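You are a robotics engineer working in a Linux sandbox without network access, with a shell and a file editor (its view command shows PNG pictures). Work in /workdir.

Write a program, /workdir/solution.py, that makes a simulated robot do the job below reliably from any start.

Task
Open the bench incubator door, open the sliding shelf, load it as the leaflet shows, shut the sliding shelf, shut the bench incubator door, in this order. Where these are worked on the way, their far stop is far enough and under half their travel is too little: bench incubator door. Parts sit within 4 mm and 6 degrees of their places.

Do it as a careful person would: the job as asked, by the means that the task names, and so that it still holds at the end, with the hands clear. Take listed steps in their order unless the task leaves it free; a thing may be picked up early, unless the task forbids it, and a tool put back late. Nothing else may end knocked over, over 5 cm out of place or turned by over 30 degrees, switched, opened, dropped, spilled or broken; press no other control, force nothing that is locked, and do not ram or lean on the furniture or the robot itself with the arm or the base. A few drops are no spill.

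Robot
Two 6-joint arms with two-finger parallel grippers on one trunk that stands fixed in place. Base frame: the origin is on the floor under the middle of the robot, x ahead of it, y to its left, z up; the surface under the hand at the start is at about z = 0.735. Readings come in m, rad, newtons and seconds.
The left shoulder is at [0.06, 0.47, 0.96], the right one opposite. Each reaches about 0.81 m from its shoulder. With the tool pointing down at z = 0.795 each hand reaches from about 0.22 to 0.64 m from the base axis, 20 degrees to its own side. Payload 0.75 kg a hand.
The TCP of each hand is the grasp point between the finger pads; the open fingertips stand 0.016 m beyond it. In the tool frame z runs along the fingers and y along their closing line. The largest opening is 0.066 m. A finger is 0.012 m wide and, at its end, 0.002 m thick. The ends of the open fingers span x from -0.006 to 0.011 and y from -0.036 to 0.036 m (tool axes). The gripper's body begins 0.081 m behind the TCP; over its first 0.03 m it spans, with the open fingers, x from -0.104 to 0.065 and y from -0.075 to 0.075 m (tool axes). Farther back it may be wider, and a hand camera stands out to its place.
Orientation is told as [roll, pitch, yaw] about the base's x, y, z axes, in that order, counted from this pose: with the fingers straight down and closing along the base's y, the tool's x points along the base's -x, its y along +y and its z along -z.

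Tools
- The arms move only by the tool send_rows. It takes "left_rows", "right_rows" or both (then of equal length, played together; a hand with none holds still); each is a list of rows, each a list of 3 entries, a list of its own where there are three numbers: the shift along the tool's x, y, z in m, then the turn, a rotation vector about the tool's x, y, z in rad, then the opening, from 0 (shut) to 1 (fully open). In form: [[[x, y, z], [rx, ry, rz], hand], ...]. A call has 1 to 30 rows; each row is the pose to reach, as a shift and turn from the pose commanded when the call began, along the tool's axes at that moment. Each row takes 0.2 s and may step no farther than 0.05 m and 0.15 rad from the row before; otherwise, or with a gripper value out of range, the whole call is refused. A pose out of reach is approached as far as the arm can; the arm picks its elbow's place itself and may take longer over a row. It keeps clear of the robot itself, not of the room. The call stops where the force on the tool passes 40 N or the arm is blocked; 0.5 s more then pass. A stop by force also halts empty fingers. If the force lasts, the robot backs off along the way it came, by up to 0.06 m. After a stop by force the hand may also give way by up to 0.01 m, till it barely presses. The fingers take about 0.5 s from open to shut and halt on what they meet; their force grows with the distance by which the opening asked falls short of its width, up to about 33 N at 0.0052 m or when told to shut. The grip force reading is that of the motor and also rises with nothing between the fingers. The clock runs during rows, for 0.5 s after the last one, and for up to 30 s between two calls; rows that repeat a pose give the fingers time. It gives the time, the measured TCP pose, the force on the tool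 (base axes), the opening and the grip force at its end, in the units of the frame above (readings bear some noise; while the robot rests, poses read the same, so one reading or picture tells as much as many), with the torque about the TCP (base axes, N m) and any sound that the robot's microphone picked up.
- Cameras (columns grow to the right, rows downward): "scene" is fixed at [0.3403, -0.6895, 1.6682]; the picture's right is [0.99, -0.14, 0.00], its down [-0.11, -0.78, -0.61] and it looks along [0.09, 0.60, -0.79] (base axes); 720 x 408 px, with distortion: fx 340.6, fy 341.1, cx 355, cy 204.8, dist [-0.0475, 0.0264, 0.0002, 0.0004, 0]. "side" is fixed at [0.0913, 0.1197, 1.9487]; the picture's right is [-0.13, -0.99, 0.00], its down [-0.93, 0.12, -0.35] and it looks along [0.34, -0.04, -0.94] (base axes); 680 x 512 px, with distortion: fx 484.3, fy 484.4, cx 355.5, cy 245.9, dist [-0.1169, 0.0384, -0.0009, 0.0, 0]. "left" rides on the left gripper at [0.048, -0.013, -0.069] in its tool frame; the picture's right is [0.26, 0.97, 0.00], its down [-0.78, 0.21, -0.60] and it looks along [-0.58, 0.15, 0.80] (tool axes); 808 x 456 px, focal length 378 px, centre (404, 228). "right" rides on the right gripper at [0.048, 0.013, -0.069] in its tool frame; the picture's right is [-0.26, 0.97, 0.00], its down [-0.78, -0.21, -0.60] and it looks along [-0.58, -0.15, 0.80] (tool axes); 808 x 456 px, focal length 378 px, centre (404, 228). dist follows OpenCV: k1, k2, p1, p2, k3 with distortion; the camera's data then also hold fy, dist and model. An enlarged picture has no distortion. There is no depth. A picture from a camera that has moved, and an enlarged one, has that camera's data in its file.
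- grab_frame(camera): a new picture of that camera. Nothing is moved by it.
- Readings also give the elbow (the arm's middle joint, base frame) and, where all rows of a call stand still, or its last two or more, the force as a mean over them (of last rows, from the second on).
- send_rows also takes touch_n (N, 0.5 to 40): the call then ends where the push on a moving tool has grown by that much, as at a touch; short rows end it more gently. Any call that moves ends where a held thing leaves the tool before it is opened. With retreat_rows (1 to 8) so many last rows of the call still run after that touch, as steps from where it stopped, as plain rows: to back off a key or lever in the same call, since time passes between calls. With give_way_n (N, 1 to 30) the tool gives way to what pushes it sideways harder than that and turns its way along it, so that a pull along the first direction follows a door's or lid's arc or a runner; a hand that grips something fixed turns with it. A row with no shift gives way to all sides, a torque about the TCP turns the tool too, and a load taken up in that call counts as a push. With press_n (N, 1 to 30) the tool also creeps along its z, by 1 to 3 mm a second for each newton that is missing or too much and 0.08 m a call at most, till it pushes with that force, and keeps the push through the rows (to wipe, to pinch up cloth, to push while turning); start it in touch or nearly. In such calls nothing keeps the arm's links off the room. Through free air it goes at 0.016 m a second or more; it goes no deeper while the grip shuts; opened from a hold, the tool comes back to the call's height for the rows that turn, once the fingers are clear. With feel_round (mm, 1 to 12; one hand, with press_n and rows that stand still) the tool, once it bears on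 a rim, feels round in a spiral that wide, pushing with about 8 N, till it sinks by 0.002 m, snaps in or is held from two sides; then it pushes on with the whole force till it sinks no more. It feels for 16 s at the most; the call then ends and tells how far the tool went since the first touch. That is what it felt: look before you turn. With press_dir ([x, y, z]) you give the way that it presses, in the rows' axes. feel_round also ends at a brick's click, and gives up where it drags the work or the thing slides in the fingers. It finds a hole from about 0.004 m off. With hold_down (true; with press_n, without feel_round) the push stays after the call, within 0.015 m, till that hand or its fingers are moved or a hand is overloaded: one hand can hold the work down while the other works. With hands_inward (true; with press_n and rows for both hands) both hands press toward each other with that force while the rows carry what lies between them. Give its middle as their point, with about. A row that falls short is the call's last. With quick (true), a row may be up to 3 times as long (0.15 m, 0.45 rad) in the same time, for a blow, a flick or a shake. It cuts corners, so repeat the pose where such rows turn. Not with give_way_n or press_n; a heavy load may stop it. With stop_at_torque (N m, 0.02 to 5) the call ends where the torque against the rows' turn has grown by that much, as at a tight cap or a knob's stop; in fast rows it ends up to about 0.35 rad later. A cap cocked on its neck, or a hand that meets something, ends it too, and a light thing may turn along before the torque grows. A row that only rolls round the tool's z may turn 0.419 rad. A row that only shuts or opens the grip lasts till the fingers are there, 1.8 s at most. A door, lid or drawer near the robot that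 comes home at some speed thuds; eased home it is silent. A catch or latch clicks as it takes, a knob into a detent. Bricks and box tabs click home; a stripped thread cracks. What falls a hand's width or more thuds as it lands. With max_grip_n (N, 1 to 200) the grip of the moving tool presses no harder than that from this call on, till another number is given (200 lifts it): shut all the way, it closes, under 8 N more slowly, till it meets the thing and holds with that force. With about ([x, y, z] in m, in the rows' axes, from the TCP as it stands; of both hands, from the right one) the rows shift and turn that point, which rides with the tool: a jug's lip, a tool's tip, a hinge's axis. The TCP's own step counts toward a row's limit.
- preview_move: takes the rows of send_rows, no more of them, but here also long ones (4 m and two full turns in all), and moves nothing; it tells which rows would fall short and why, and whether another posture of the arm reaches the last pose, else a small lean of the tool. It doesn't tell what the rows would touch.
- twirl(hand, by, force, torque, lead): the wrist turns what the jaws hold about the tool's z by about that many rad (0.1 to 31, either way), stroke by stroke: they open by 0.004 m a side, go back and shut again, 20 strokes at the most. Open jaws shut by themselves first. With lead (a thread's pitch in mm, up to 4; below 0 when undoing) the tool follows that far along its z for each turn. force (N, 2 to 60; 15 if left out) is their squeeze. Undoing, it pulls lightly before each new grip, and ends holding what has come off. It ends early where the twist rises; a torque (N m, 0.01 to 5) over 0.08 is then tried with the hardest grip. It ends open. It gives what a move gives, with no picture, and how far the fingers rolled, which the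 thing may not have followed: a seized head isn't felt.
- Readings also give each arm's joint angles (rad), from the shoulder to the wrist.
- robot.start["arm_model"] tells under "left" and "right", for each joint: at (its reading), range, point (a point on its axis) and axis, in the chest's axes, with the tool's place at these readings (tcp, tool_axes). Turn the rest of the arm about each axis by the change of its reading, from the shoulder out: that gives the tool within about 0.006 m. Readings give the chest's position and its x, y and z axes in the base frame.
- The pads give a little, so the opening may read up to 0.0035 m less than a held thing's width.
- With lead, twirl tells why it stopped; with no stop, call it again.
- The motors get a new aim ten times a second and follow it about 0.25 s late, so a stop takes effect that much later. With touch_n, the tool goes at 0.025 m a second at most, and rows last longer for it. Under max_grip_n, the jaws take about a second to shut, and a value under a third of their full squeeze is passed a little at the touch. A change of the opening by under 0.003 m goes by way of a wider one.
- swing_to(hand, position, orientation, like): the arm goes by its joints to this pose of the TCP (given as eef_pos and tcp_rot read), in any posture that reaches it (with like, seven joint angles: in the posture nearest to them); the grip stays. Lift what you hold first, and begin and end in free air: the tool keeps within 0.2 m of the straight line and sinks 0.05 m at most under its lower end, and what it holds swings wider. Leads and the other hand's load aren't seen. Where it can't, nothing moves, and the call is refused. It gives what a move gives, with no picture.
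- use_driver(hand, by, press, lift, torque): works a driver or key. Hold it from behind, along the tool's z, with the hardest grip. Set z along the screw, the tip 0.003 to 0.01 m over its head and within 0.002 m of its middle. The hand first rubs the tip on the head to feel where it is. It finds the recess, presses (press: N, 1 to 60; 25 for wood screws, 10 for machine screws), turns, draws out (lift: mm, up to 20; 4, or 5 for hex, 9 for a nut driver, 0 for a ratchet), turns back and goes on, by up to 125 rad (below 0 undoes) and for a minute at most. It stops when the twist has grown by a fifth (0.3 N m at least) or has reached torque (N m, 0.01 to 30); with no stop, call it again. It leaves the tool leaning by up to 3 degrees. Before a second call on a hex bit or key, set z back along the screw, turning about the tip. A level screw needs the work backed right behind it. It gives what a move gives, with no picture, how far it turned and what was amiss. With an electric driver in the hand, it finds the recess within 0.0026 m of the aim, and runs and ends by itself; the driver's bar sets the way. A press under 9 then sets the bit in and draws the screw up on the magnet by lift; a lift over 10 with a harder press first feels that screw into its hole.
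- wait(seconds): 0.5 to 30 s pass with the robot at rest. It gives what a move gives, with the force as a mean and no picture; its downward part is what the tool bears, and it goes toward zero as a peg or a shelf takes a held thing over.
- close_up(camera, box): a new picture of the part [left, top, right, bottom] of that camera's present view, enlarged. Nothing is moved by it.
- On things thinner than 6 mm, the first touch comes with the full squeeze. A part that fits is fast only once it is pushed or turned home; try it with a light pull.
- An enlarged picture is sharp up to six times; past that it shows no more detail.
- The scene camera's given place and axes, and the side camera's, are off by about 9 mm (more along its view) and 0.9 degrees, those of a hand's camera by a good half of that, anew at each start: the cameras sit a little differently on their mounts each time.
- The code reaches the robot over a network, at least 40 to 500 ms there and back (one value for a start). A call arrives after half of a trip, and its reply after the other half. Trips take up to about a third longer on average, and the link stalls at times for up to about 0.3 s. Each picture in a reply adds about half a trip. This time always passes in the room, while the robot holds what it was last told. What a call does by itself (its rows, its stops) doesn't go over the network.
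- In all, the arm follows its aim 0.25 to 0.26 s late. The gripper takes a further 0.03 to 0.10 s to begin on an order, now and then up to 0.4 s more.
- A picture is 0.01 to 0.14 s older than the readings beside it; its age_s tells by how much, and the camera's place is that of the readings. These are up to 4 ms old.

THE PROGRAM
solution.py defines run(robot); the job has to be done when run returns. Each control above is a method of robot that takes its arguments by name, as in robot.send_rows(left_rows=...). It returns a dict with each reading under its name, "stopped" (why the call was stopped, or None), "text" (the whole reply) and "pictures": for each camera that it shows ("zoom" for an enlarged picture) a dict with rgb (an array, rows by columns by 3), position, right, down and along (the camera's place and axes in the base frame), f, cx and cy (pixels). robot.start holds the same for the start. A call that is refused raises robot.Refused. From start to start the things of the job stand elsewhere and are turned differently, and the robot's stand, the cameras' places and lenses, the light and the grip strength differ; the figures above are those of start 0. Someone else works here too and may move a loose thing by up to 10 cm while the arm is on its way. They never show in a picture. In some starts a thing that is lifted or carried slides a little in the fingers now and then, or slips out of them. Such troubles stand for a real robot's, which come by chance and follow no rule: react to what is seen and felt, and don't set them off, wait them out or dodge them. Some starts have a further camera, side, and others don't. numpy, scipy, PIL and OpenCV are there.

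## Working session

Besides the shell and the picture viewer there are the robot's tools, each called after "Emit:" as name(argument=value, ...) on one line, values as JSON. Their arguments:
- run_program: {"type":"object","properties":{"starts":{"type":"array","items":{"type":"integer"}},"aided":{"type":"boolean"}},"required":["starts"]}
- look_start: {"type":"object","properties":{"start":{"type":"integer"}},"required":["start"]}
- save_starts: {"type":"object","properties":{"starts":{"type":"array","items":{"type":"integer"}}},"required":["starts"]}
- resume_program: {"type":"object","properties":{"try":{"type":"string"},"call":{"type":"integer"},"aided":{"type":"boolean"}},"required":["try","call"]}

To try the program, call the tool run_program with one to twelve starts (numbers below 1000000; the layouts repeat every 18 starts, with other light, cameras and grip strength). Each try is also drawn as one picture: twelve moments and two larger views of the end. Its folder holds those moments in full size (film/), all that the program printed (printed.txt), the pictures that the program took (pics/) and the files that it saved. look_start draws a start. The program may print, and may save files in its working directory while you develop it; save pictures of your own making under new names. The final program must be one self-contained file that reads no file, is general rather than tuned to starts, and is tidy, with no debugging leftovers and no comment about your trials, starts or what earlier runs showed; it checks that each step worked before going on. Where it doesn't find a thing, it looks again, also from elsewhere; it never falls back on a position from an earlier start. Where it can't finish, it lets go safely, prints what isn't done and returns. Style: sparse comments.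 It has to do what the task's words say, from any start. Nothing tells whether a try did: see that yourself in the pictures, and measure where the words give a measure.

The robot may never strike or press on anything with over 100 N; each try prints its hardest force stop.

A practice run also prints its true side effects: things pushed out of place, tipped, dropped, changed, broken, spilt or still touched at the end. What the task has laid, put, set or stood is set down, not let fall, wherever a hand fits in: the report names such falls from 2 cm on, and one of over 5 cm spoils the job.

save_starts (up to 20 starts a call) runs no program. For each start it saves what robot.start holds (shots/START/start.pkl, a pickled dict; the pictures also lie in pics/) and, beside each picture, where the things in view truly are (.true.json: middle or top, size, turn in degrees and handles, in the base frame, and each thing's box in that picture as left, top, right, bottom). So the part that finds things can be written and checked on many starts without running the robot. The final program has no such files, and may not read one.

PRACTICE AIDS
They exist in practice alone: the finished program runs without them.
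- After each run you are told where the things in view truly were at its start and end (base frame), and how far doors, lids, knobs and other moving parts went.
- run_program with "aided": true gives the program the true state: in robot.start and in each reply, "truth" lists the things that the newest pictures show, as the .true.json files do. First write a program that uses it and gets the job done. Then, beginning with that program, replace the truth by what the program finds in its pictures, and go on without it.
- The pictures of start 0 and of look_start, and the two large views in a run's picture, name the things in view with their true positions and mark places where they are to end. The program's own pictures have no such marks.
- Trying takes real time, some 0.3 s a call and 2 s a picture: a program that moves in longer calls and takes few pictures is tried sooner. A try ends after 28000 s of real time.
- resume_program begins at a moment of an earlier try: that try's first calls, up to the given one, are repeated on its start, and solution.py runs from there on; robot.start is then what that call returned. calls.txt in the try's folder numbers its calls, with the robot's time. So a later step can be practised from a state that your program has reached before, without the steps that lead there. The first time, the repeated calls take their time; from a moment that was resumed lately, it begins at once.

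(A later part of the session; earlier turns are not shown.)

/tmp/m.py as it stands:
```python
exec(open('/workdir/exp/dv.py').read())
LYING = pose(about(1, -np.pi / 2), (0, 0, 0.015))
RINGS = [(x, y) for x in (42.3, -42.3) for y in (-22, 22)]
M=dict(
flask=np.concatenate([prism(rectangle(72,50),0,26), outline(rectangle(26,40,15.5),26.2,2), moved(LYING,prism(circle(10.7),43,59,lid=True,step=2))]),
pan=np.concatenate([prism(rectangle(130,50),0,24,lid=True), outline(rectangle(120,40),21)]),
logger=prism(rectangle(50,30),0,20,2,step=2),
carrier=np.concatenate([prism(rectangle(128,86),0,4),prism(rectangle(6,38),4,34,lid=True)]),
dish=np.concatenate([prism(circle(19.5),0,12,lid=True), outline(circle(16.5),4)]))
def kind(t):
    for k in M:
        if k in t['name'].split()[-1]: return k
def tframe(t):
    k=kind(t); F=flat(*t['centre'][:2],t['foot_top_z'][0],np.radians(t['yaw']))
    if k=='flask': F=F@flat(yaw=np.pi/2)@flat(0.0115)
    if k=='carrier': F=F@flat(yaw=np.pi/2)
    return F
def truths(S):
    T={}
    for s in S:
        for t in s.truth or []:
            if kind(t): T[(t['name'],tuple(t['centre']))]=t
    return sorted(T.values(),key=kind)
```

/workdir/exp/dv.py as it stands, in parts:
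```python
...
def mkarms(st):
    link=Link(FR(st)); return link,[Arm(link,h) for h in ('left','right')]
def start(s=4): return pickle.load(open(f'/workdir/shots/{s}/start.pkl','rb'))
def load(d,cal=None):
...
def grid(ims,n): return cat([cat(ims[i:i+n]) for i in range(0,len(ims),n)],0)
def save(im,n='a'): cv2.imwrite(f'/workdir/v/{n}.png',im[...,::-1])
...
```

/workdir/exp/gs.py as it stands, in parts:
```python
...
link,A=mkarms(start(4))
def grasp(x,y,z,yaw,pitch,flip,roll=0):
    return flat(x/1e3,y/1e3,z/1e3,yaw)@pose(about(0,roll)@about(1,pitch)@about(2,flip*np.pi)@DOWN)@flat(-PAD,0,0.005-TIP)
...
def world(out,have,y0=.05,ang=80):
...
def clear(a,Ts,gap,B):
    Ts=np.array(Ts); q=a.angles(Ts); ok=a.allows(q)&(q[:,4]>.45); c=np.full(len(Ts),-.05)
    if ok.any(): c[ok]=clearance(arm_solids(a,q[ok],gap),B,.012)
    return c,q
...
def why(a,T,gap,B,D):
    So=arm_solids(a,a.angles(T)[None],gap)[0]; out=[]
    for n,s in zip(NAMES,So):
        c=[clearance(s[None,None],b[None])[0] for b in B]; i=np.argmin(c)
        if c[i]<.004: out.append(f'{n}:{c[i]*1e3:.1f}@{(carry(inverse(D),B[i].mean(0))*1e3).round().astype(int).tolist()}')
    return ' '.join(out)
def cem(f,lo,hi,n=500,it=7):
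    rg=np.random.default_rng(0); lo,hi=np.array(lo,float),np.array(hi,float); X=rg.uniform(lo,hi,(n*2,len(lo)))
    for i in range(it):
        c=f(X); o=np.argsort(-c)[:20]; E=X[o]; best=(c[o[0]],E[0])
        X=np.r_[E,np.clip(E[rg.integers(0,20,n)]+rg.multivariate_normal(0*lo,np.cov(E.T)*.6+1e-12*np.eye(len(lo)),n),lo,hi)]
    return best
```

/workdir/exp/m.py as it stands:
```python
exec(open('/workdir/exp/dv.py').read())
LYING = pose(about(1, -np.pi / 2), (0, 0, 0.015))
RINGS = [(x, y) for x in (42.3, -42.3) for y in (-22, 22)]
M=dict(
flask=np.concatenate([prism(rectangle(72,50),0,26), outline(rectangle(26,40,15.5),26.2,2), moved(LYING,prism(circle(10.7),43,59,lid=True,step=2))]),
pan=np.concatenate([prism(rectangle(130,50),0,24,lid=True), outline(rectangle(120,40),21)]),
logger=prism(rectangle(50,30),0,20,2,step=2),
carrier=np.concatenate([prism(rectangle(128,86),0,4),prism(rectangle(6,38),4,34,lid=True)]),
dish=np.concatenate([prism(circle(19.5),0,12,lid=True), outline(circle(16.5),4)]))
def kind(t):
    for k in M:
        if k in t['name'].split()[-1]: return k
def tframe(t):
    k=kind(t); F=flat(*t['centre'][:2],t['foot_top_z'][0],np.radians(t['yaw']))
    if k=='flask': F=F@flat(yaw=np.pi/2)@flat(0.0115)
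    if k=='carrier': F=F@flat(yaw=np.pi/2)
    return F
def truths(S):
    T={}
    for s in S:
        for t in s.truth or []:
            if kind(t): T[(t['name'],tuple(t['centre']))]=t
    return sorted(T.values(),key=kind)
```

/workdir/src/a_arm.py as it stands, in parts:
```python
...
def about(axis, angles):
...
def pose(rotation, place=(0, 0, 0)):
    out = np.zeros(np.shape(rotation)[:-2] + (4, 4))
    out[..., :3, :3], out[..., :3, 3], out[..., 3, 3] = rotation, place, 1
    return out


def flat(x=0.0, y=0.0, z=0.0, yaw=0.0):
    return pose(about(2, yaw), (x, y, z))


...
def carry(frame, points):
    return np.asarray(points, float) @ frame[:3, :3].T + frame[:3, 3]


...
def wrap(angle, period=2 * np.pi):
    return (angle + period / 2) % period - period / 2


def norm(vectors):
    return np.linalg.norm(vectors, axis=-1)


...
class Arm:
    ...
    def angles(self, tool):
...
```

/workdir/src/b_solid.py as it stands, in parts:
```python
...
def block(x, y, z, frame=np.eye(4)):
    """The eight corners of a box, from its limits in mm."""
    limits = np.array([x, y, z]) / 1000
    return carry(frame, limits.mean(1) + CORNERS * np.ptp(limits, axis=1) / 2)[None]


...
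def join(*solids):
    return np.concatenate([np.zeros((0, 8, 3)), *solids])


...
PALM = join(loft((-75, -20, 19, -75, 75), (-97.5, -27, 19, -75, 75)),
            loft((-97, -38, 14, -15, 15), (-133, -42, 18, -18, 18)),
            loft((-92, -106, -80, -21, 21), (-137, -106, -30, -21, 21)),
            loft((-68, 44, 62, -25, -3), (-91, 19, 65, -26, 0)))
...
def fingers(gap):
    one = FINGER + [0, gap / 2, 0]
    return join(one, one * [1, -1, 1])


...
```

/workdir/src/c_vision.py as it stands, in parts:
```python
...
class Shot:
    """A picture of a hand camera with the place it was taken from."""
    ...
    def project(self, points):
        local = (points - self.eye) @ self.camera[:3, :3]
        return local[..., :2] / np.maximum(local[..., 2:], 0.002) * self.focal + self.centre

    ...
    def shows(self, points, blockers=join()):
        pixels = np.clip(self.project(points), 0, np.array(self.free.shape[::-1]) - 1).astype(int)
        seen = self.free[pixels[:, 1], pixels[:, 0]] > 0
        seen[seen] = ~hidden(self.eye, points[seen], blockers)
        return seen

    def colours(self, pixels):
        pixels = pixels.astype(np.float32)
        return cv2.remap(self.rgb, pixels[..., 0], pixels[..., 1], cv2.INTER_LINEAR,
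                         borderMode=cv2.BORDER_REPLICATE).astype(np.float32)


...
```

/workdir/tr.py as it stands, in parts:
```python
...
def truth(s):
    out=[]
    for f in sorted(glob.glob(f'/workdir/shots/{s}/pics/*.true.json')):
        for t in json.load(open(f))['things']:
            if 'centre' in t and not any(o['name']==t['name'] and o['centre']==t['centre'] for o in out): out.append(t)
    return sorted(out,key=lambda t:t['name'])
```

View /workdir/v/a.png

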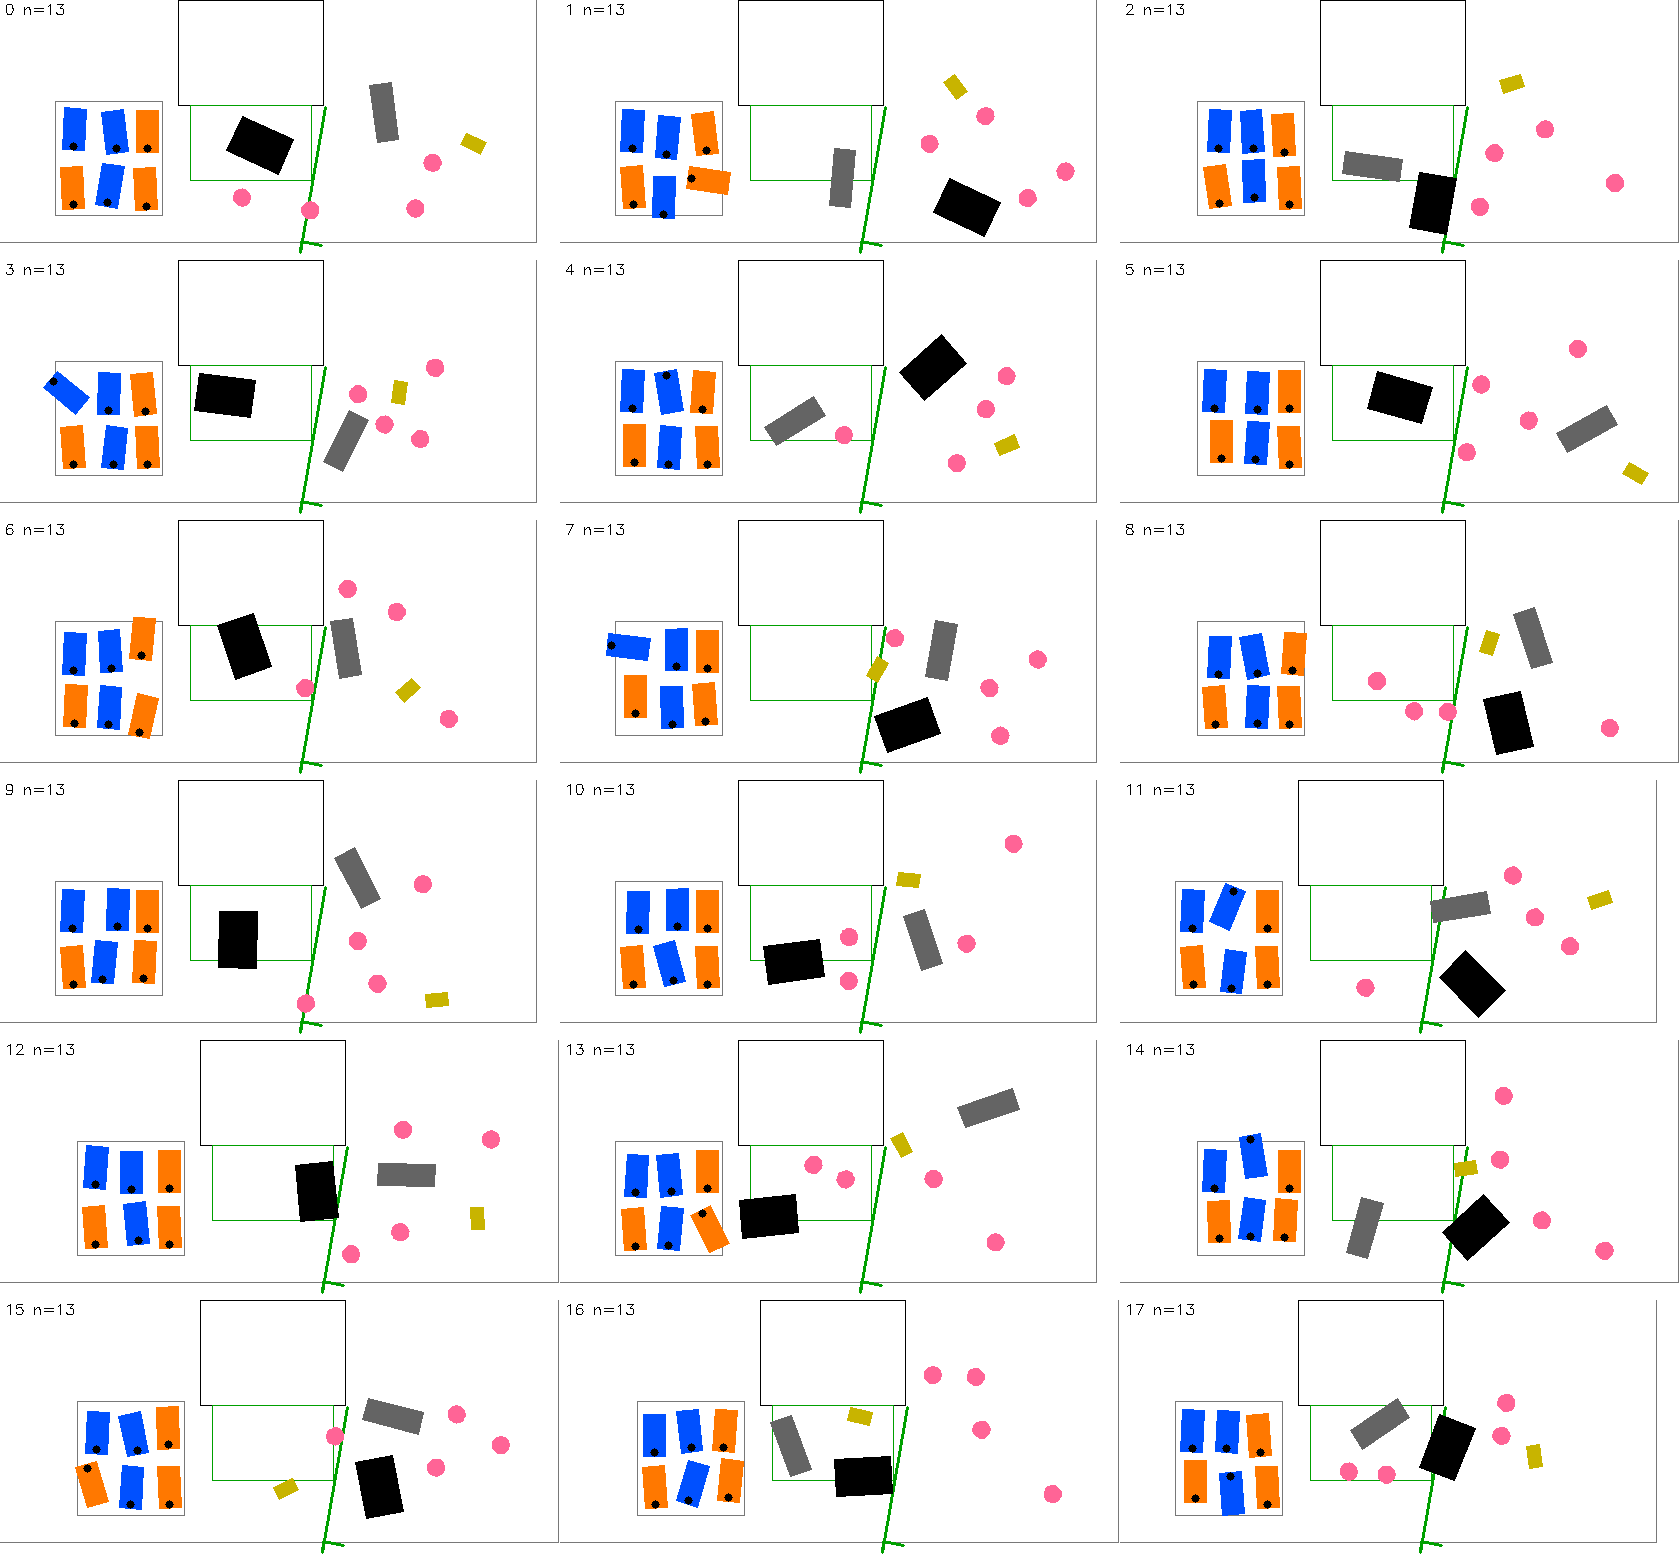

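View /workdir/v/b.png

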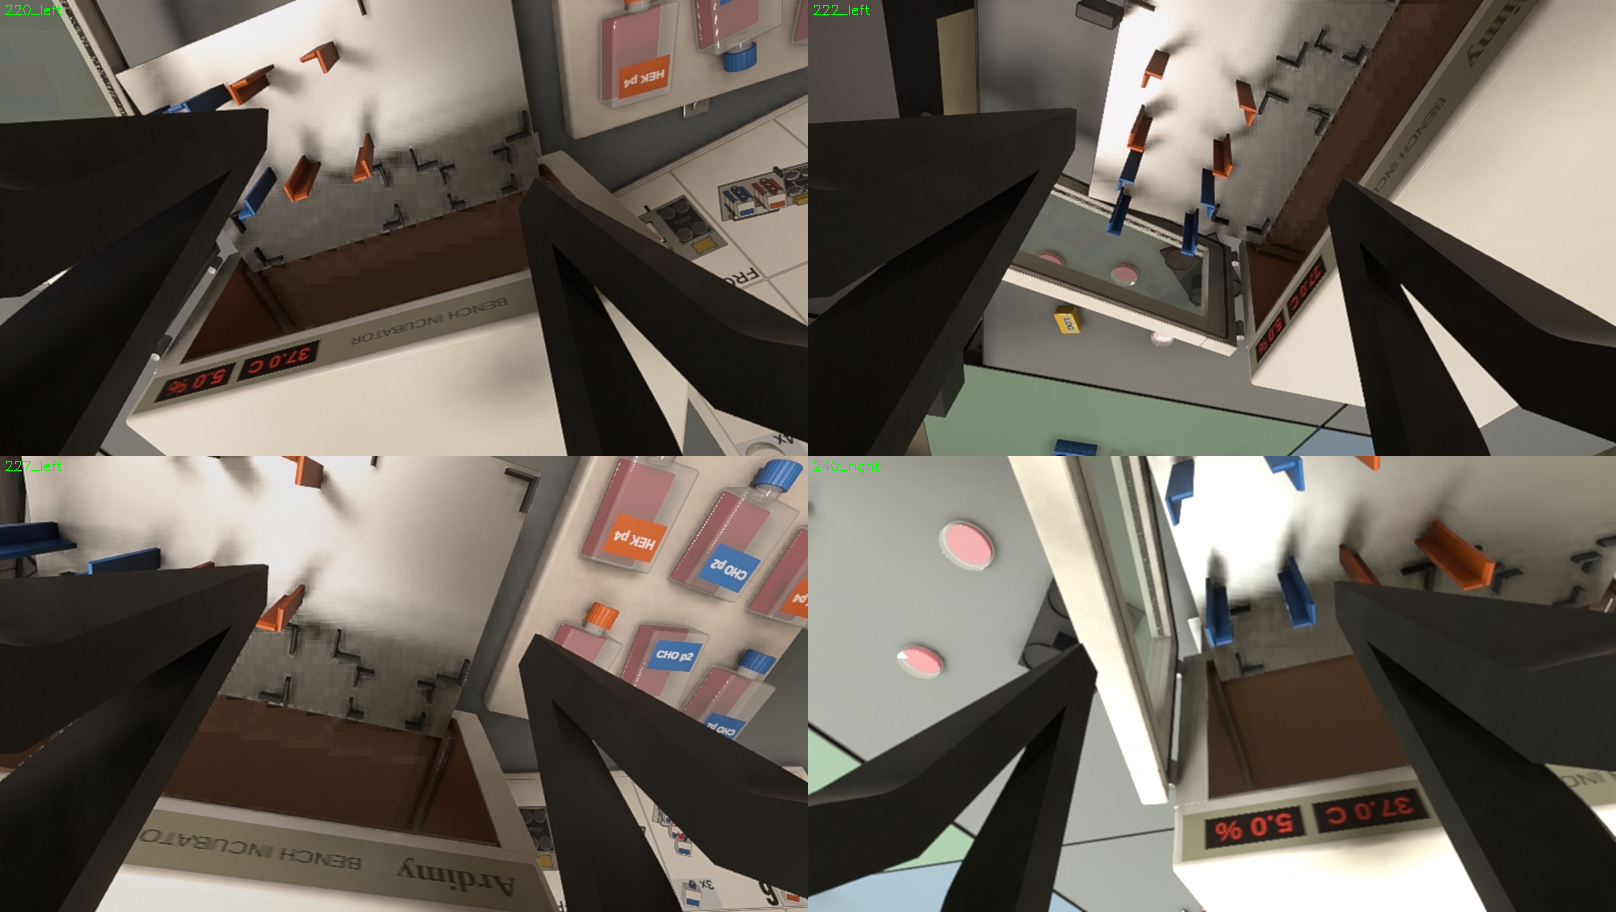

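```bash
cd /workdir && cat > /tmp/pan.py <<'E'
exec(open('/workdir/exp/gs.py').read())
for y0,out in ((.05,.2),(0.,.2),(.05,.195)):
  D,B=world(out,[],y0)
  N=D@NESTS['pan'].frame@flat(yaw=np.pi/2)   # x: towards left end, y: towards front
  for dy in (0,5,10):
    for rmax in (.1,.17,.26):
      def T(p):
        x,z,pitch,roll,yaw=p
        P=N@flat(dy/1e3-.065,.025,0,yaw)@pose(about(1,-.06*(dy>0))@about(0,-roll))@flat(.065,-.025)
        return P@grasp(x,0,z,0,pitch,0)
      t=time.time()
      c,p=cem(lambda X:clear(A[0],[T(p) for p in X],.054,B)[0],[35,10,.6,0,-.012],[54,16,1.15,rmax,.012],200,5)
      print(y0,out,dy,rmax,round(c*1e3,1),p,why(A[0],T(p),.054,B,D),A[0].angles(T(p)),round(time.time()-t,1))
E
OMP_NUM_THREADS=1 python3 /tmp/pan.py
```

```text
0.05 0.2 0 0.1 -5.8 [54.   15.78  0.78  0.1   0.01] f+:-5.8@[14, 15, 30] rail:2.4@[204, 0, 134] d405:0.8@[204, 155, 32] wmot:-5.7@[204, 0, 134] [-0.57  0.7   1.44 -1.    0.71 -1.42] 0.4
0.05 0.2 0 0.17 -3.3 [54.   11.35  0.97  0.15  0.01] f+:-3.2@[14, 15, 30] d405:-3.3@[204, 0, -48] wmot:-3.2@[204, 155, 32] [-0.53  0.73  1.53 -1.4   0.73 -0.98] 0.4
0.05 0.2 0 0.26 -3.3 [54.   12.31  0.96  0.15  0.01] f+:-3.3@[14, 15, 30] d405:-3.1@[204, 155, 32] wmot:-3.3@[204, 155, 32] [-0.54  0.73  1.53 -1.39  0.73 -0.99] 0.4
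0.05 0.2 5 0.1 -5.0 [54.   12.7   0.8   0.1   0.01] f+:-3.7@[14, 15, 30] rail:-4.5@[204, 0, 134] d405:0.2@[204, 155, 32] cam:3.5@[204, 0, 134] wmot:-5.0@[204, 0, 134] [-0.58  0.69  1.42 -0.9   0.72 -1.51] 0.4
0.05 0.2 5 0.17 -2.8 [53.86 10.    0.91  0.17  0.01] f+:-2.8@[14, 15, 30] rail:-0.3@[204, 0, 134] d405:-2.5@[204, 155, 32] wmot:-2.8@[204, 0, 134] [-0.56  0.68  1.51 -1.18  0.68 -1.18] 0.3
0.05 0.2 5 0.26 -2.7 [54.   10.    0.92  0.17  0.01] f+:-2.7@[14, 15, 30] rail:0.2@[204, 0, 134] d405:-2.6@[204, 155, 32] wmot:-2.5@[204, 0, 134] [-0.56  0.68  1.52 -1.21  0.68 -1.15] 0.3
0.05 0.2 10 0.1 -5.1 [53.66 12.56  0.79  0.1   0.01] f+:-0.6@[19, 10, 30] rail:-4.8@[204, 0, 134] d405:0.2@[204, 155, 32] cam:3.4@[204, 0, 134] wmot:-5.1@[204, 0, 134] [-0.57  0.68  1.43 -0.89  0.72 -1.51] 0.3
0.05 0.2 10 0.17 -3.5 [48.72 14.63  0.94  0.16  0.01] f+:-2.9@[14, 15, 30] rail:-2.1@[204, 0, 134] d405:-2.4@[204, 155, 32] wmot:-3.5@[204, 0, 134] [-0.55  0.68  1.52 -1.21  0.69 -1.15] 0.3
0.05 0.2 10 0.26 -1.8 [51.4  10.2   0.9   0.17  0.01] f+:-1.6@[14, 15, 30] rail:-1.8@[204, 0, 134] d405:-1.8@[204, 155, 32] wmot:-1.7@[204, 0, 134] [-0.56  0.68  1.52 -1.15  0.67 -1.2 ] 0.3
0.0 0.2 0 0.1 -4.9 [54.   16.    0.82  0.1   0.01] f+:-4.8@[14, 15, 30] d405:0.1@[204, 155, 32] wmot:-4.9@[204, 0, 134] [-0.65  0.79  1.28 -1.    0.7  -1.5 ] 0.4
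0.0 0.2 0 0.17 -3.2 [54.   10.54  0.96  0.15  0.01] f+:-3.1@[14, 15, 30] f-:3.9@[92, 7, 4] d405:-3.2@[204, 0, -48] wmot:-3.1@[204, 155, 32] [-0.62  0.81  1.37 -1.33  0.68 -1.14] 0.3
0.0 0.2 0 0.26 -3.3 [54.   10.    0.95  0.15  0.01] f+:-3.2@[14, 15, 30] f-:3.2@[92, 7, 4] d405:-2.9@[204, 155, 32] wmot:-3.3@[204, 0, 134] [-0.62  0.81  1.36 -1.3   0.68 -1.17] 0.3
0.0 0.2 5 0.1 -5.6 [54.   16.    0.88  0.1   0.01] f+:-2.3@[14, 15, 30] rail:-2.3@[204, 0, 134] d405:-0.7@[204, 155, 32] cam:3.5@[204, 0, 134] wmot:-5.6@[204, 0, 134] [-0.64  0.78  1.29 -0.98  0.71 -1.51] 0.3
0.0 0.2 5 0.17 -2.5 [54.   10.27  0.92  0.16  0.01] f+:-2.5@[14, 15, 30] rail:0.9@[204, 0, 134] d405:-2.2@[204, 155, 32] wmot:-2.3@[204, 0, 134] [-0.64  0.77  1.35 -1.1   0.66 -1.36] 0.2
0.0 0.2 5 0.26 -2.4 [54.   10.    0.92  0.16  0.01] f+:-2.4@[14, 15, 30] rail:1.1@[204, 0, 134] d405:-2.3@[204, 155, 32] wmot:-2.3@[204, 0, 134] [-0.64  0.77  1.35 -1.1   0.66 -1.35] 0.3
0.0 0.2 10 0.1 -5.5 [54.   15.91  0.88  0.1   0.01] f+:0.9@[19, 10, 30] rail:-2.5@[204, 0, 134] d405:-0.6@[204, 155, 32] cam:3.5@[204, 0, 134] wmot:-5.5@[204, 0, 134] [-0.63  0.77  1.31 -0.99  0.71 -1.5 ] 0.3
0.0 0.2 10 0.17 -1.7 [53.33 10.    0.86  0.14  0.01] f+:-0.0@[14, 15, 30] rail:-1.0@[204, 0, 134] d405:-1.2@[204, 155, 32] wmot:-1.7@[204, 0, 134] [-0.64  0.76  1.33 -0.99  0.67 -1.47] 0.3
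0.0 0.2 10 0.26 -1.3 [54.   10.    0.87  0.15  0.01] f+:0.3@[19, 10, 30] rail:-1.1@[204, 0, 134] d405:-1.3@[204, 155, 32] wmot:-1.3@[204, 0, 134] [-0.64  0.76  1.34 -1.01  0.66 -1.44] 0.3
0.05 0.195 0 0.1 -9.1 [54.   15.43  0.74  0.1   0.01] f+:-6.8@[14, 15, 30] rail:0.2@[199, 0, 134] d405:-3.7@[199, 155, 32] cam:-0.5@[199, 0, 134] wmot:-9.1@[199, 0, 134] [-0.58  0.72  1.39 -0.91  0.72 -1.51] 0.4
0.05 0.195 0 0.17 -5.8 [54.   15.77  0.89  0.17  0.01] f+:-5.7@[14, 15, 30] d405:-5.8@[199, 155, 32] wmot:-5.8@[199, 0, 134] [-0.55  0.71  1.5  -1.26  0.68 -1.12] 0.4
0.05 0.195 0 0.26 -5.9 [53.94 12.33  0.87  0.18  0.01] f+:-5.9@[14, 15, 30] d405:-5.9@[199, 155, 32] wmot:-5.3@[199, 0, 134] [-0.56  0.71  1.5  -1.23  0.67 -1.14] 0.3
0.05 0.195 5 0.1 -9.9 [54.   14.7   0.8   0.1   0.01] f+:-3.8@[14, 15, 30] rail:-6.0@[199, 0, 134] d405:-4.7@[199, 155, 32] cam:-1.5@[199, 0, 134] wmot:-9.9@[199, 0, 134] [-0.57  0.7   1.4  -0.9   0.74 -1.51] 0.3
0.05 0.195 5 0.17 -5.2 [52.75 10.3   0.83  0.16  0.01] f+:-5.2@[19, 10, 30] rail:-5.2@[199, 0, 134] d405:-5.2@[199, 155, 32] wmot:-5.2@[199, 0, 134] [-0.58  0.69  1.45 -0.99  0.67 -1.38] 0.3
0.05 0.195 5 0.26 -5.3 [53.09 10.15  0.82  0.16  0.01] f+:-5.0@[19, 10, 30] rail:-5.1@[199, 0, 134] d405:-5.1@[199, 155, 32] wmot:-5.3@[199, 0, 134] [-0.58  0.69  1.45 -0.98  0.67 -1.4 ] 0.3
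0.05 0.195 10 0.1 -10.0 [50.36 13.92  0.8   0.1   0.01] f+:-2.8@[14, 15, 30] rail:-5.2@[199, 0, 134] d405:-4.8@[199, 155, 32] cam:-1.5@[199, 0, 134] wmot:-10.0@[199, 0, 134] [-0.57  0.7   1.4  -0.9   0.73 -1.51] 0.3
0.05 0.195 10 0.17 -5.5 [49.54 10.14  0.8   0.15  0.01] f+:-4.2@[19, 10, 30] rail:-5.5@[199, 0, 134] d405:-4.7@[199, 155, 32] cam:3.0@[199, 0, 134] wmot:-5.5@[199, 0, 134] [-0.58  0.69  1.43 -0.92  0.68 -1.45] 0.3
0.05 0.195 10 0.26 -5.3 [50.43 10.    0.82  0.16  0.01] f+:-3.4@[19, 10, 30] rail:-5.3@[199, 0, 134] d405:-5.0@[199, 155, 32] wmot:-5.2@[199, 0, 134] [-0.57  0.69  1.45 -0.97  0.67 -1.4 ] 0.3
```

```bash
cd /workdir && cat > /tmp/pan.py <<'E'
exec(open('/workdir/exp/gs.py').read())
for y0,out in ((.05,.2),(0.,.2)):
  D,B=world(out,[],y0)
  N=D@NESTS['pan'].frame@flat(yaw=np.pi/2)   # x: towards left end, y: towards front
  for dy in (8,11,16,22,30,40):
    for rmax,xmax in ((.08,54),(.2,54),(.2,59)):
      def T(p):
        x,z,pitch,roll,yaw=p
        P=N@flat(dy/1e3-.065,.025,0,yaw)@pose(about(1,-.07*(dy>0))@about(0,-roll))@flat(.065,-.025)
        return P@grasp(x,0,z,0,pitch,0)
      t=time.time()
      c,p=cem(lambda X:clear(A[0],[T(p) for p in X],.054,B)[0],[35,10,.6,0,-.012],[xmax,16,1.15,rmax,.15],400,8)
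      print(y0,out,dy,rmax,round(c*1e3,1),p*[1,1,1,57.3,57.3],why(A[0],T(p),.054,B,D))
E
OMP_NUM_THREADS=1 python3 /tmp/pan.py
```

```text
0.05 0.2 8 0.08 -1.7 [53.31 10.09  1.14  4.57  3.35] f+:-1.7@[14, 15, 30] d405:0.4@[1, 0, -2] wmot:-1.7@[204, 155, 32]
0.05 0.2 8 0.2 -1.1 [53.92 11.16  1.02  8.59  1.66] f+:-1.1@[14, 15, 30] d405:0.1@[204, 155, 32] wmot:-1.0@[204, 0, 134]
0.05 0.2 8 0.2 1.1 [58.97 10.05  1.02  9.56  1.99] f+:1.1@[19, 10, 30] d405:1.3@[204, 155, 32] wmot:1.3@[204, 155, 32]
0.05 0.2 11 0.08 -0.9 [53.8  11.62  1.15  2.28  4.24] f+:-0.9@[14, 15, 30] d405:3.3@[1, 0, -2] wmot:-0.8@[204, 155, 32]
0.05 0.2 11 0.2 0.2 [53.89 10.    1.09  9.59  2.23] f+:0.2@[19, 10, 30] d405:0.4@[204, 0, -48] wmot:0.3@[204, 155, 32]
0.05 0.2 11 0.2 2.0 [58.97 10.49  0.98  9.41  2.29] f+:2.0@[19, 10, 30] rail:2.6@[204, 0, 134] wmot:2.7@[204, 0, 134]
0.05 0.2 16 0.08 1.0 [53.93 10.47  1.01  4.57  3.85] f+:1.0@[19, 10, 30] wmot:1.0@[204, 155, 32]
0.05 0.2 16 0.2 2.5 [53.99 10.7   1.    9.84  2.11] f+:2.5@[19, 10, 30] rail:3.4@[204, 0, 134] d405:2.6@[204, 155, 32] wmot:2.5@[204, 155, 32]
0.05 0.2 16 0.2 4.4 [58.89 10.53  1.06 10.66  2.74] 
0.05 0.2 22 0.08 3.5 [53.74 10.08  1.11  4.58  4.61] f+:3.5@[19, 10, 30] wmot:3.6@[204, 155, 32]
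0.05 0.2 22 0.2 4.7 [53.39 10.21  1.08 10.52  2.97] 
0.05 0.2 22 0.2 6.7 [58.41 10.1   1.1  11.43  3.39] 
0.05 0.2 30 0.08 6.4 [53.3  11.1   0.93  4.12  5.48] 
0.05 0.2 30 0.2 7.4 [50.78 10.    1.06 11.29  3.3 ] 
0.05 0.2 30 0.2 7.4 [50.69 10.05  1.07 11.22  3.29] 
0.05 0.2 40 0.08 6.9 [45.54 10.01  0.81  0.08  7.72] 
0.05 0.2 40 0.2 7.6 [40.58 10.    1.06 11.3   3.43] 
0.05 0.2 40 0.2 7.5 [40.52 10.01  1.06 11.43  3.44] 
0.0 0.2 8 0.08 -1.7 [54.   10.35  1.04  4.58  3.03] f+:-1.7@[14, 15, 30] wmot:-1.7@[204, 155, 32]
0.0 0.2 8 0.2 -0.9 [53.68 10.03  1.06  9.13  1.75] f+:-0.9@[14, 15, 30] d405:-0.7@[204, 155, 32] wmot:-0.8@[204, 155, 32]
0.0 0.2 8 0.2 0.7 [59.   16.    1.05  9.44  1.81] f+:0.7@[19, 10, 30] rail:2.6@[204, 0, 134] d405:0.7@[204, 155, 32] wmot:0.7@[204, 155, 32]
0.0 0.2 11 0.08 -0.8 [53.9  12.35  1.05  4.41  3.37] f+:-0.8@[14, 15, 30] wmot:-0.8@[204, 155, 32]
0.0 0.2 11 0.2 0.4 [54.   10.07  1.04  9.13  1.97] f+:0.4@[19, 10, 30] d405:0.8@[204, 155, 32] wmot:0.6@[204, 155, 32]
0.0 0.2 11 0.2 1.9 [58.82 11.99  1.03  8.66  2.46] f+:1.9@[19, 10, 30] wmot:2.0@[204, 155, 32]
0.0 0.2 16 0.08 0.9 [54.   14.79  1.04  4.48  3.8 ] f+:0.9@[19, 10, 30] wmot:1.0@[204, 155, 32]
0.0 0.2 16 0.2 2.4 [54.   10.    1.04  9.88  2.37] f+:2.4@[19, 10, 30] d405:2.5@[204, 155, 32] wmot:2.6@[204, 155, 32]
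0.0 0.2 16 0.2 4.2 [58.82 10.55  1.02  9.58  2.89] 
0.0 0.2 22 0.08 3.3 [53.36 10.07  0.99  4.58  4.37] f+:3.3@[19, 10, 30] wmot:3.5@[204, 155, 32]
0.0 0.2 22 0.2 5.0 [54.   10.    1.04 11.46  2.8 ] 
0.0 0.2 22 0.2 6.9 [58.99 10.19  1.05 10.1   3.57] 
0.0 0.2 30 0.08 6.9 [53.71 10.03  0.91  3.71  5.44] 
0.0 0.2 30 0.2 7.2 [50.89 10.02  1.06 10.93  3.51] 
0.0 0.2 30 0.2 7.2 [50.7  10.    1.07 11.26  3.38] 
0.0 0.2 40 0.08 7.2 [45.53 10.06  0.81  0.15  7.13] 
0.0 0.2 40 0.2 7.4 [40.67 10.    1.06 11.25  3.55] 
0.0 0.2 40 0.2 7.4 [40.65 10.    1.06 11.14  3.56] 
```

```bash
cd /workdir && cat > /tmp/pan.py <<'E'
exec(open('/workdir/exp/gs.py').read())
HAND=join(fingers(.06),PALM).reshape(-1,3)
for y0,out in ((.05,.2),):
  D,B=world(out,[],y0)
  N=D@NESTS['pan'].frame@flat(yaw=np.pi/2)   # x: towards left end, y: towards front
  for flip in (0,1):
   for dy in (11,16,22,30):
    for rmax,xmax in ((.08,56),(.2,56)):
      def T(p):
        x,z,pitch,roll,yaw,nod=p
        P=N@flat(dy/1e3-.065,.025,0,yaw)@pose(about(1,-nod)@about(0,-roll))@flat(.065,-.025)
        return P@grasp(x,0,z,0,pitch,flip)
      low=lambda p:carry(grasp(p[0],0,p[1],0,p[2],flip),HAND)[:,2].min()
      c,p=cem(lambda X:clear(A[0],[T(p) for p in X],.054,B)[0]+3*np.minimum(0,np.array([low(p) for p in X])-.004),[35,10,.4,0,-.012,.07],[xmax,17,1.15,rmax,.15,.1],400,8)
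      print(flip,dy,rmax,round(c*1e3,1),p*[1,1,1,57.3,57.3,57.3],why(A[0],T(p),.054,B,D),A[0].angles(T(p)))
E
OMP_NUM_THREADS=1 python3 /tmp/pan.py
```

```text
0 11 0.08 -1.6 [55.56 11.58  0.79  3.15  2.98  4.02] f+:-1.6@[19, 10, 30] rail:-1.6@[204, 0, 134] wmot:-1.5@[204, 0, 134] [-0.57  0.67  1.45 -0.88  0.72 -1.58]
0 11 0.2 -2.0 [55.06 11.3   0.8   3.48  2.96  4.31] f+:-2.0@[19, 10, 30] rail:-1.9@[204, 0, 134] wmot:-1.1@[204, 0, 134] [-0.57  0.67  1.46 -0.9   0.72 -1.56]
0 16 0.08 -0.0 [54.86 11.22  0.79  2.27  3.98  4.19] f+:0.1@[14, 15, 30] rail:-0.0@[204, 0, 134] wmot:0.4@[204, 0, 134] [-0.57  0.66  1.48 -0.89  0.72 -1.58]
0 16 0.2 0.2 [56.   12.91  0.8   1.21  4.5   4.25] f+:0.2@[19, 10, 30] rail:0.3@[204, 0, 134] wmot:0.3@[204, 0, 134] [-0.56  0.66  1.48 -0.91  0.73 -1.59]
0 22 0.08 2.8 [56.   11.71  0.79  0.29  5.69  4.03] f+:2.8@[19, 10, 30] rail:2.8@[204, 0, 134] wmot:2.8@[204, 0, 134] [-0.56  0.64  1.51 -0.9   0.72 -1.61]
0 22 0.2 2.6 [56.   12.15  0.81  0.24  5.79  4.39] f+:2.6@[19, 10, 30] rail:2.6@[204, 0, 134] wmot:2.9@[204, 0, 134] [-0.56  0.64  1.51 -0.93  0.72 -1.59]
0 30 0.08 3.9 [56.   11.59  0.8   0.25  8.59  4.02] rail:3.9@[204, 0, 134] [-0.56  0.6   1.59 -0.96  0.66 -1.57]
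0 30 0.2 4.2 [53.25 11.76  0.8   0.05  8.59  4.05]  [-0.56  0.61  1.58 -0.96  0.67 -1.58]
1 11 0.08 -0.5 [56.   17.    1.06  2.92  3.94  4.05] f-:-0.5@[14, 15, 30] rail:0.6@[204, 0, 134] wmot:-0.5@[204, 155, 32] [-0.52  0.68  1.57 -1.4   0.77  2.05]
1 11 0.2 -0.9 [55.79 12.77  1.02  4.17  3.85  4.02] f-:-0.9@[14, 15, 30] rail:-0.1@[204, 0, 134] wmot:0.6@[204, 0, 134] [-0.53  0.67  1.57 -1.35  0.73  2.02]
1 16 0.08 0.8 [54.69 11.3   1.01  3.3   4.38  4.09] f-:0.8@[19, 10, 30] rail:1.6@[204, 0, 134] wmot:1.1@[204, 0, 134] [-0.53  0.67  1.58 -1.32  0.73  1.99]
1 16 0.2 1.3 [56.   14.86  1.04  2.71  4.54  4.01] f-:1.3@[19, 10, 30] rail:1.3@[204, 0, 134] wmot:1.3@[204, 155, 32] [-0.52  0.66  1.59 -1.37  0.75  2.02]
1 22 0.08 3.5 [55.97 11.27  1.01  2.25  5.38  4.01] f-:3.5@[19, 10, 30] rail:3.5@[204, 0, 134] wmot:3.5@[204, 155, 32] [-0.52  0.65  1.61 -1.34  0.73  1.99]
1 22 0.2 2.9 [56.   15.8   1.05  1.04  5.74  4.24] f-:2.9@[19, 10, 30] rail:3.3@[204, 0, 134] wmot:3.0@[204, 155, 32] [-0.51  0.65  1.62 -1.39  0.76  2.02]
1 30 0.08 5.3 [54.23 12.54  1.02  0.09  7.82  4.52]  [-0.51  0.63  1.66 -1.38  0.72  1.98]
1 30 0.2 4.9 [54.14 12.18  0.99  0.    8.29  4.14]  [-0.52  0.62  1.66 -1.34  0.7   1.94]
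```

```bash
cd /workdir
cat > /tmp/col.py <<'E'
exec(open('/workdir/exp/m.py').read())
sys.path.insert(0,'/workdir'); import tr
SP={'dish':[(0,0,4.5)],'logger':[(22,-11,20),(-22,11,20)],'pan':[(0,0,21)],'carrier':[(20,0,4)],'flask':[(5,0,26),(25,0,26)]}
from collections import defaultdict
def stats(S,T,R):
    for s in S:
        px=s.rgb[::8,::8][s.free[::8,::8]>0].astype(float)+1; px=px[px.max(1)<250]; wb=np.median(px/px.mean(1,keepdims=True),0); R['wb'].append([*wb*100,np.median(px)])
        for t in T:
            k=kind(t)
            if not k: continue
            P=carry(tframe(t),np.array(SP[k])/1e3)
            if s.shows(P,block((490,760),(-170,215),(0,975))).all() and norm(P[0,:2]-s.eye[:2])<.3:
                c=s.colours(s.project(P)[None])/wb.astype(np.float32); h=cv2.cvtColor(c/255,cv2.COLOR_RGB2HSV)[0]
                for a in h: R[t['name'][:6]].append([wrap(a[0]-90,360)+90,a[1]*100,a[2]*100])
R=defaultdict(list)
for n in range(18):
    st=start(n); link,A=mkarms(st); stats([Shot(a,st['pictures'][a.name]) for a in A],tr.truth(n),R)
def pr(R):
    for k,v in R.items(): print(k,len(v),np.percentile(v,[2,15,50,85,98],axis=0).T.round().astype(int).tolist())
pr(R)
for n in (2,4,7,13):
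    R=defaultdict(list); A,S=load(f'015_start{n}'); stats(S,truths(S),R); print(n); pr(R)
E
OMP_NUM_THREADS=1 python3 /tmp/col.py; grep -l leaflet shots/*/pics/*.true.json | head -3; ls runs/004_start0/pics | grep -c png; ls v
```

```text
wb 36 [[99, 103, 106, 108, 111], [100, 100, 101, 102, 103], [88, 91, 93, 96, 100], [112, 119, 138, 159, 184]]
blue-c 42 [[-24, -14, 25, 218, 223], [3, 8, 20, 55, 65], [45, 56, 64, 85, 101]]
orange 70 [[-47, -9, 15, 20, 197], [2, 5, 21, 68, 73], [39, 55, 71, 85, 91]]
small  39 [[-19, -11, -6, 69, 242], [1, 2, 21, 25, 29], [47, 55, 75, 89, 102]]
wick p 19 [[98, 203, 212, 225, 232], [4, 5, 8, 11, 15], [22, 69, 97, 104, 108]]
dish c 17 [[-53, -7, 11, 168, 266], [2, 3, 4, 6, 8], [12, 14, 20, 24, 26]]
temper 12 [[31, 45, 67, 175, 196], [1, 1, 13, 54, 76], [43, 49, 84, 99, 99]]
2
wb 36 [[106, 107, 108, 111, 112], [100, 100, 101, 101, 102], [86, 89, 91, 92, 92], [116, 127, 144, 161, 172]]
dish c 10 [[-25, -14, 2, 18, 20], [3, 3, 5, 7, 7], [22, 23, 28, 30, 31]]
wick p 11 [[204, 211, 214, 215, 217], [6, 11, 15, 16, 18], [85, 98, 106, 110, 111]]
orange 46 [[17, 20, 21, 23, 24], [40, 55, 63, 69, 73], [74, 82, 89, 90, 92]]
blue-c 42 [[214, 215, 216, 218, 229], [26, 50, 60, 63, 67], [59, 71, 90, 96, 102]]
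small  30 [[-18, -14, -10, -8, 89], [14, 19, 21, 22, 24], [81, 86, 90, 93, 98]]
temper 6 [[44, 45, 50, 63, 71], [29, 41, 54, 62, 76], [60, 61, 87, 95, 98]]
4
wb 36 [[101, 101, 104, 109, 110], [100, 100, 102, 102, 102], [89, 91, 95, 97, 97], [105, 122, 137, 168, 185]]
small  34 [[-25, -11, -8, -6, 236], [6, 12, 22, 26, 27], [76, 90, 97, 99, 101]]
wick p 9 [[189, 193, 211, 218, 233], [3, 4, 9, 10, 11], [74, 83, 90, 99, 103]]
blue-c 38 [[-68, -29, 214, 218, 220], [5, 8, 23, 60, 62], [50, 51, 63, 83, 99]]
orange 46 [[-29, -12, 8, 19, 44], [7, 10, 23, 60, 68], [51, 54, 69, 83, 91]]
dish c 6 [[-18, -3, 10, 26, 26], [3, 3, 5, 5, 6], [21, 22, 25, 30, 30]]
temper 12 [[42, 47, 53, 56, 58], [20, 33, 48, 54, 55], [83, 92, 98, 99, 99]]
7
wb 36 [[104, 105, 106, 108, 109], [101, 101, 102, 102, 103], [89, 90, 91, 93, 94], [108, 120, 136, 152, 160]]
temper 24 [[44, 46, 50, 57, 66], [23, 34, 53, 68, 74], [76, 82, 89, 94, 97]]
small  32 [[-27, -11, -8, -6, 82], [12, 22, 25, 27, 28], [81, 83, 88, 92, 100]]
blue-c 46 [[215, 215, 216, 217, 218], [56, 59, 62, 65, 67], [54, 60, 81, 86, 89]]
orange 42 [[17, 18, 19, 20, 21], [56, 62, 67, 71, 74], [59, 67, 84, 89, 92]]
dish c 8 [[-34, -12, 13, 21, 31], [3, 4, 6, 7, 8], [19, 21, 25, 27, 27]]
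wick p 9 [[205, 211, 224, 227, 228], [5, 5, 10, 13, 15], [87, 91, 105, 109, 110]]
13
wb 36 [[98, 99, 101, 105, 106], [100, 100, 100, 101, 101], [93, 95, 99, 100, 101], [101, 115, 135, 152, 163]]
dish c 8 [[-72, -63, -11, 77, 229], [1, 2, 3, 7, 7], [17, 18, 22, 23, 23]]
small  39 [[-19, -12, -7, -5, -4], [14, 21, 23, 26, 28], [70, 75, 82, 92, 99]]
orange 44 [[-28, -11, 16, 20, 21], [8, 16, 43, 69, 72], [51, 55, 73, 85, 89]]
blue-c 36 [[-87, -1, 216, 247, 266], [7, 9, 29, 64, 67], [49, 51, 66, 83, 92]]
wick p 3 [[1, 29, 105, 214, 255], [0, 0, 1, 1, 2], [93, 94, 99, 101, 101]]
shots/10/pics/000_left.true.json
shots/10/pics/000_right.true.json
shots/10/pics/000_scene.true.json
80
a.png
b.png
carrier.png
dish.png
flask.png
logger.png
pan.png
scene0.png
scene1.png
scene2.png
side0.png
side1.png
side2.png
```

```bash
cd /workdir && grep -h -o '{[^{}]*leaflet[^{}]*}' shots/*/pics/000_scene.true.json; python3 - <<'E'
import json,glob
for f in sorted(glob.glob('/workdir/shots/*/pics/000_scene.true.json')):
    d=json.load(open(f))
    for t in d['things']:
        if 'leaf' in t['name'] or 'deck' in t['name']: print(f,t)
print({k:v for k,v in d.items() if k!='things'})
E
cat > /tmp/lf.py <<'E'
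exec(open('/workdir/exp/m.py').read())
ims=[]
for n in (2,4,7,13):
    A,S=load(f'015_start{n}'); y0=0 if n==2 else .05
    P=np.array([(x,y0+y,z) for x,z in((.57,.78),(.62,.88),(.66,.98)) for y in np.linspace(.22,.5,6)])
    s=max(S,key=lambda s:s.shows(P).sum()-norm(s.eye-P.mean(0))*10); ims.append(s.rgb)
save(grid(ims,2))
E
python3 /tmp/lf.py; ls runs/*/pics/*zoom*png pics
```

```text
{"name": "leaflet", "centre": [0.64, 0.458, 0.868], "size": [0.42, 0.193, 0.265], "yaw": -86.0, "tilt": 0, "foot_top_z": [0.735, 1.0], "box": [65, 155, 270, 353]}
{"name": "leaflet", "centre": [0.707, 0.473, 0.868], "size": [0.42, 0.193, 0.265], "yaw": -82.0, "tilt": 0, "foot_top_z": [0.735, 1.0], "box": [377, 20, 463, 107]}
/workdir/shots/10/pics/000_scene.true.json {'name': 'leaflet', 'centre': [0.64, 0.458, 0.868], 'size': [0.42, 0.193, 0.265], 'yaw': -86.0, 'tilt': 0, 'foot_top_z': [0.735, 1.0], 'box': [65, 155, 270, 353]}
/workdir/shots/17/pics/000_scene.true.json {'name': 'deck of the sliding shelf', 'top': [0.632, 0.05, 0.823], 'size': [0.26, 0.18], 'yaw': -90.0}
/workdir/shots/6/pics/000_scene.true.json {'name': 'leaflet', 'centre': [0.707, 0.473, 0.868], 'size': [0.42, 0.193, 0.265], 'yaw': -82.0, 'tilt': 0, 'foot_top_z': [0.735, 1.0], 'box': [377, 20, 463, 107]}
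{'time_s': 0.0}
runs/005_start13/pics/168_zoom.png
runs/005_start13/pics/172_zoom.png
runs/005_start13/pics/177_zoom.png
runs/005_start13/pics/181_zoom.png
runs/005_start2/pics/168_zoom.png
runs/005_start2/pics/172_zoom.png
runs/005_start2/pics/177_zoom.png
runs/005_start2/pics/181_zoom.png
runs/005_start4/pics/171_zoom.png
runs/005_start4/pics/175_zoom.png
runs/005_start4/pics/180_zoom.png
runs/005_start4/pics/184_zoom.png
runs/008_start4/pics/175_zoom.png
runs/008_start4/pics/179_zoom.png
runs/010_start4/pics/254_zoom.png
runs/010_start4/pics/257_zoom.png
runs/010_start4/pics/261_zoom.png
runs/010_start4/pics/265_zoom.png
runs/010_start4/pics/269_zoom.png
runs/010_start4/pics/273_zoom.png
runs/010_start4/pics/276_zoom.png
runs/010_start4/pics/280_zoom.png

pics:
```

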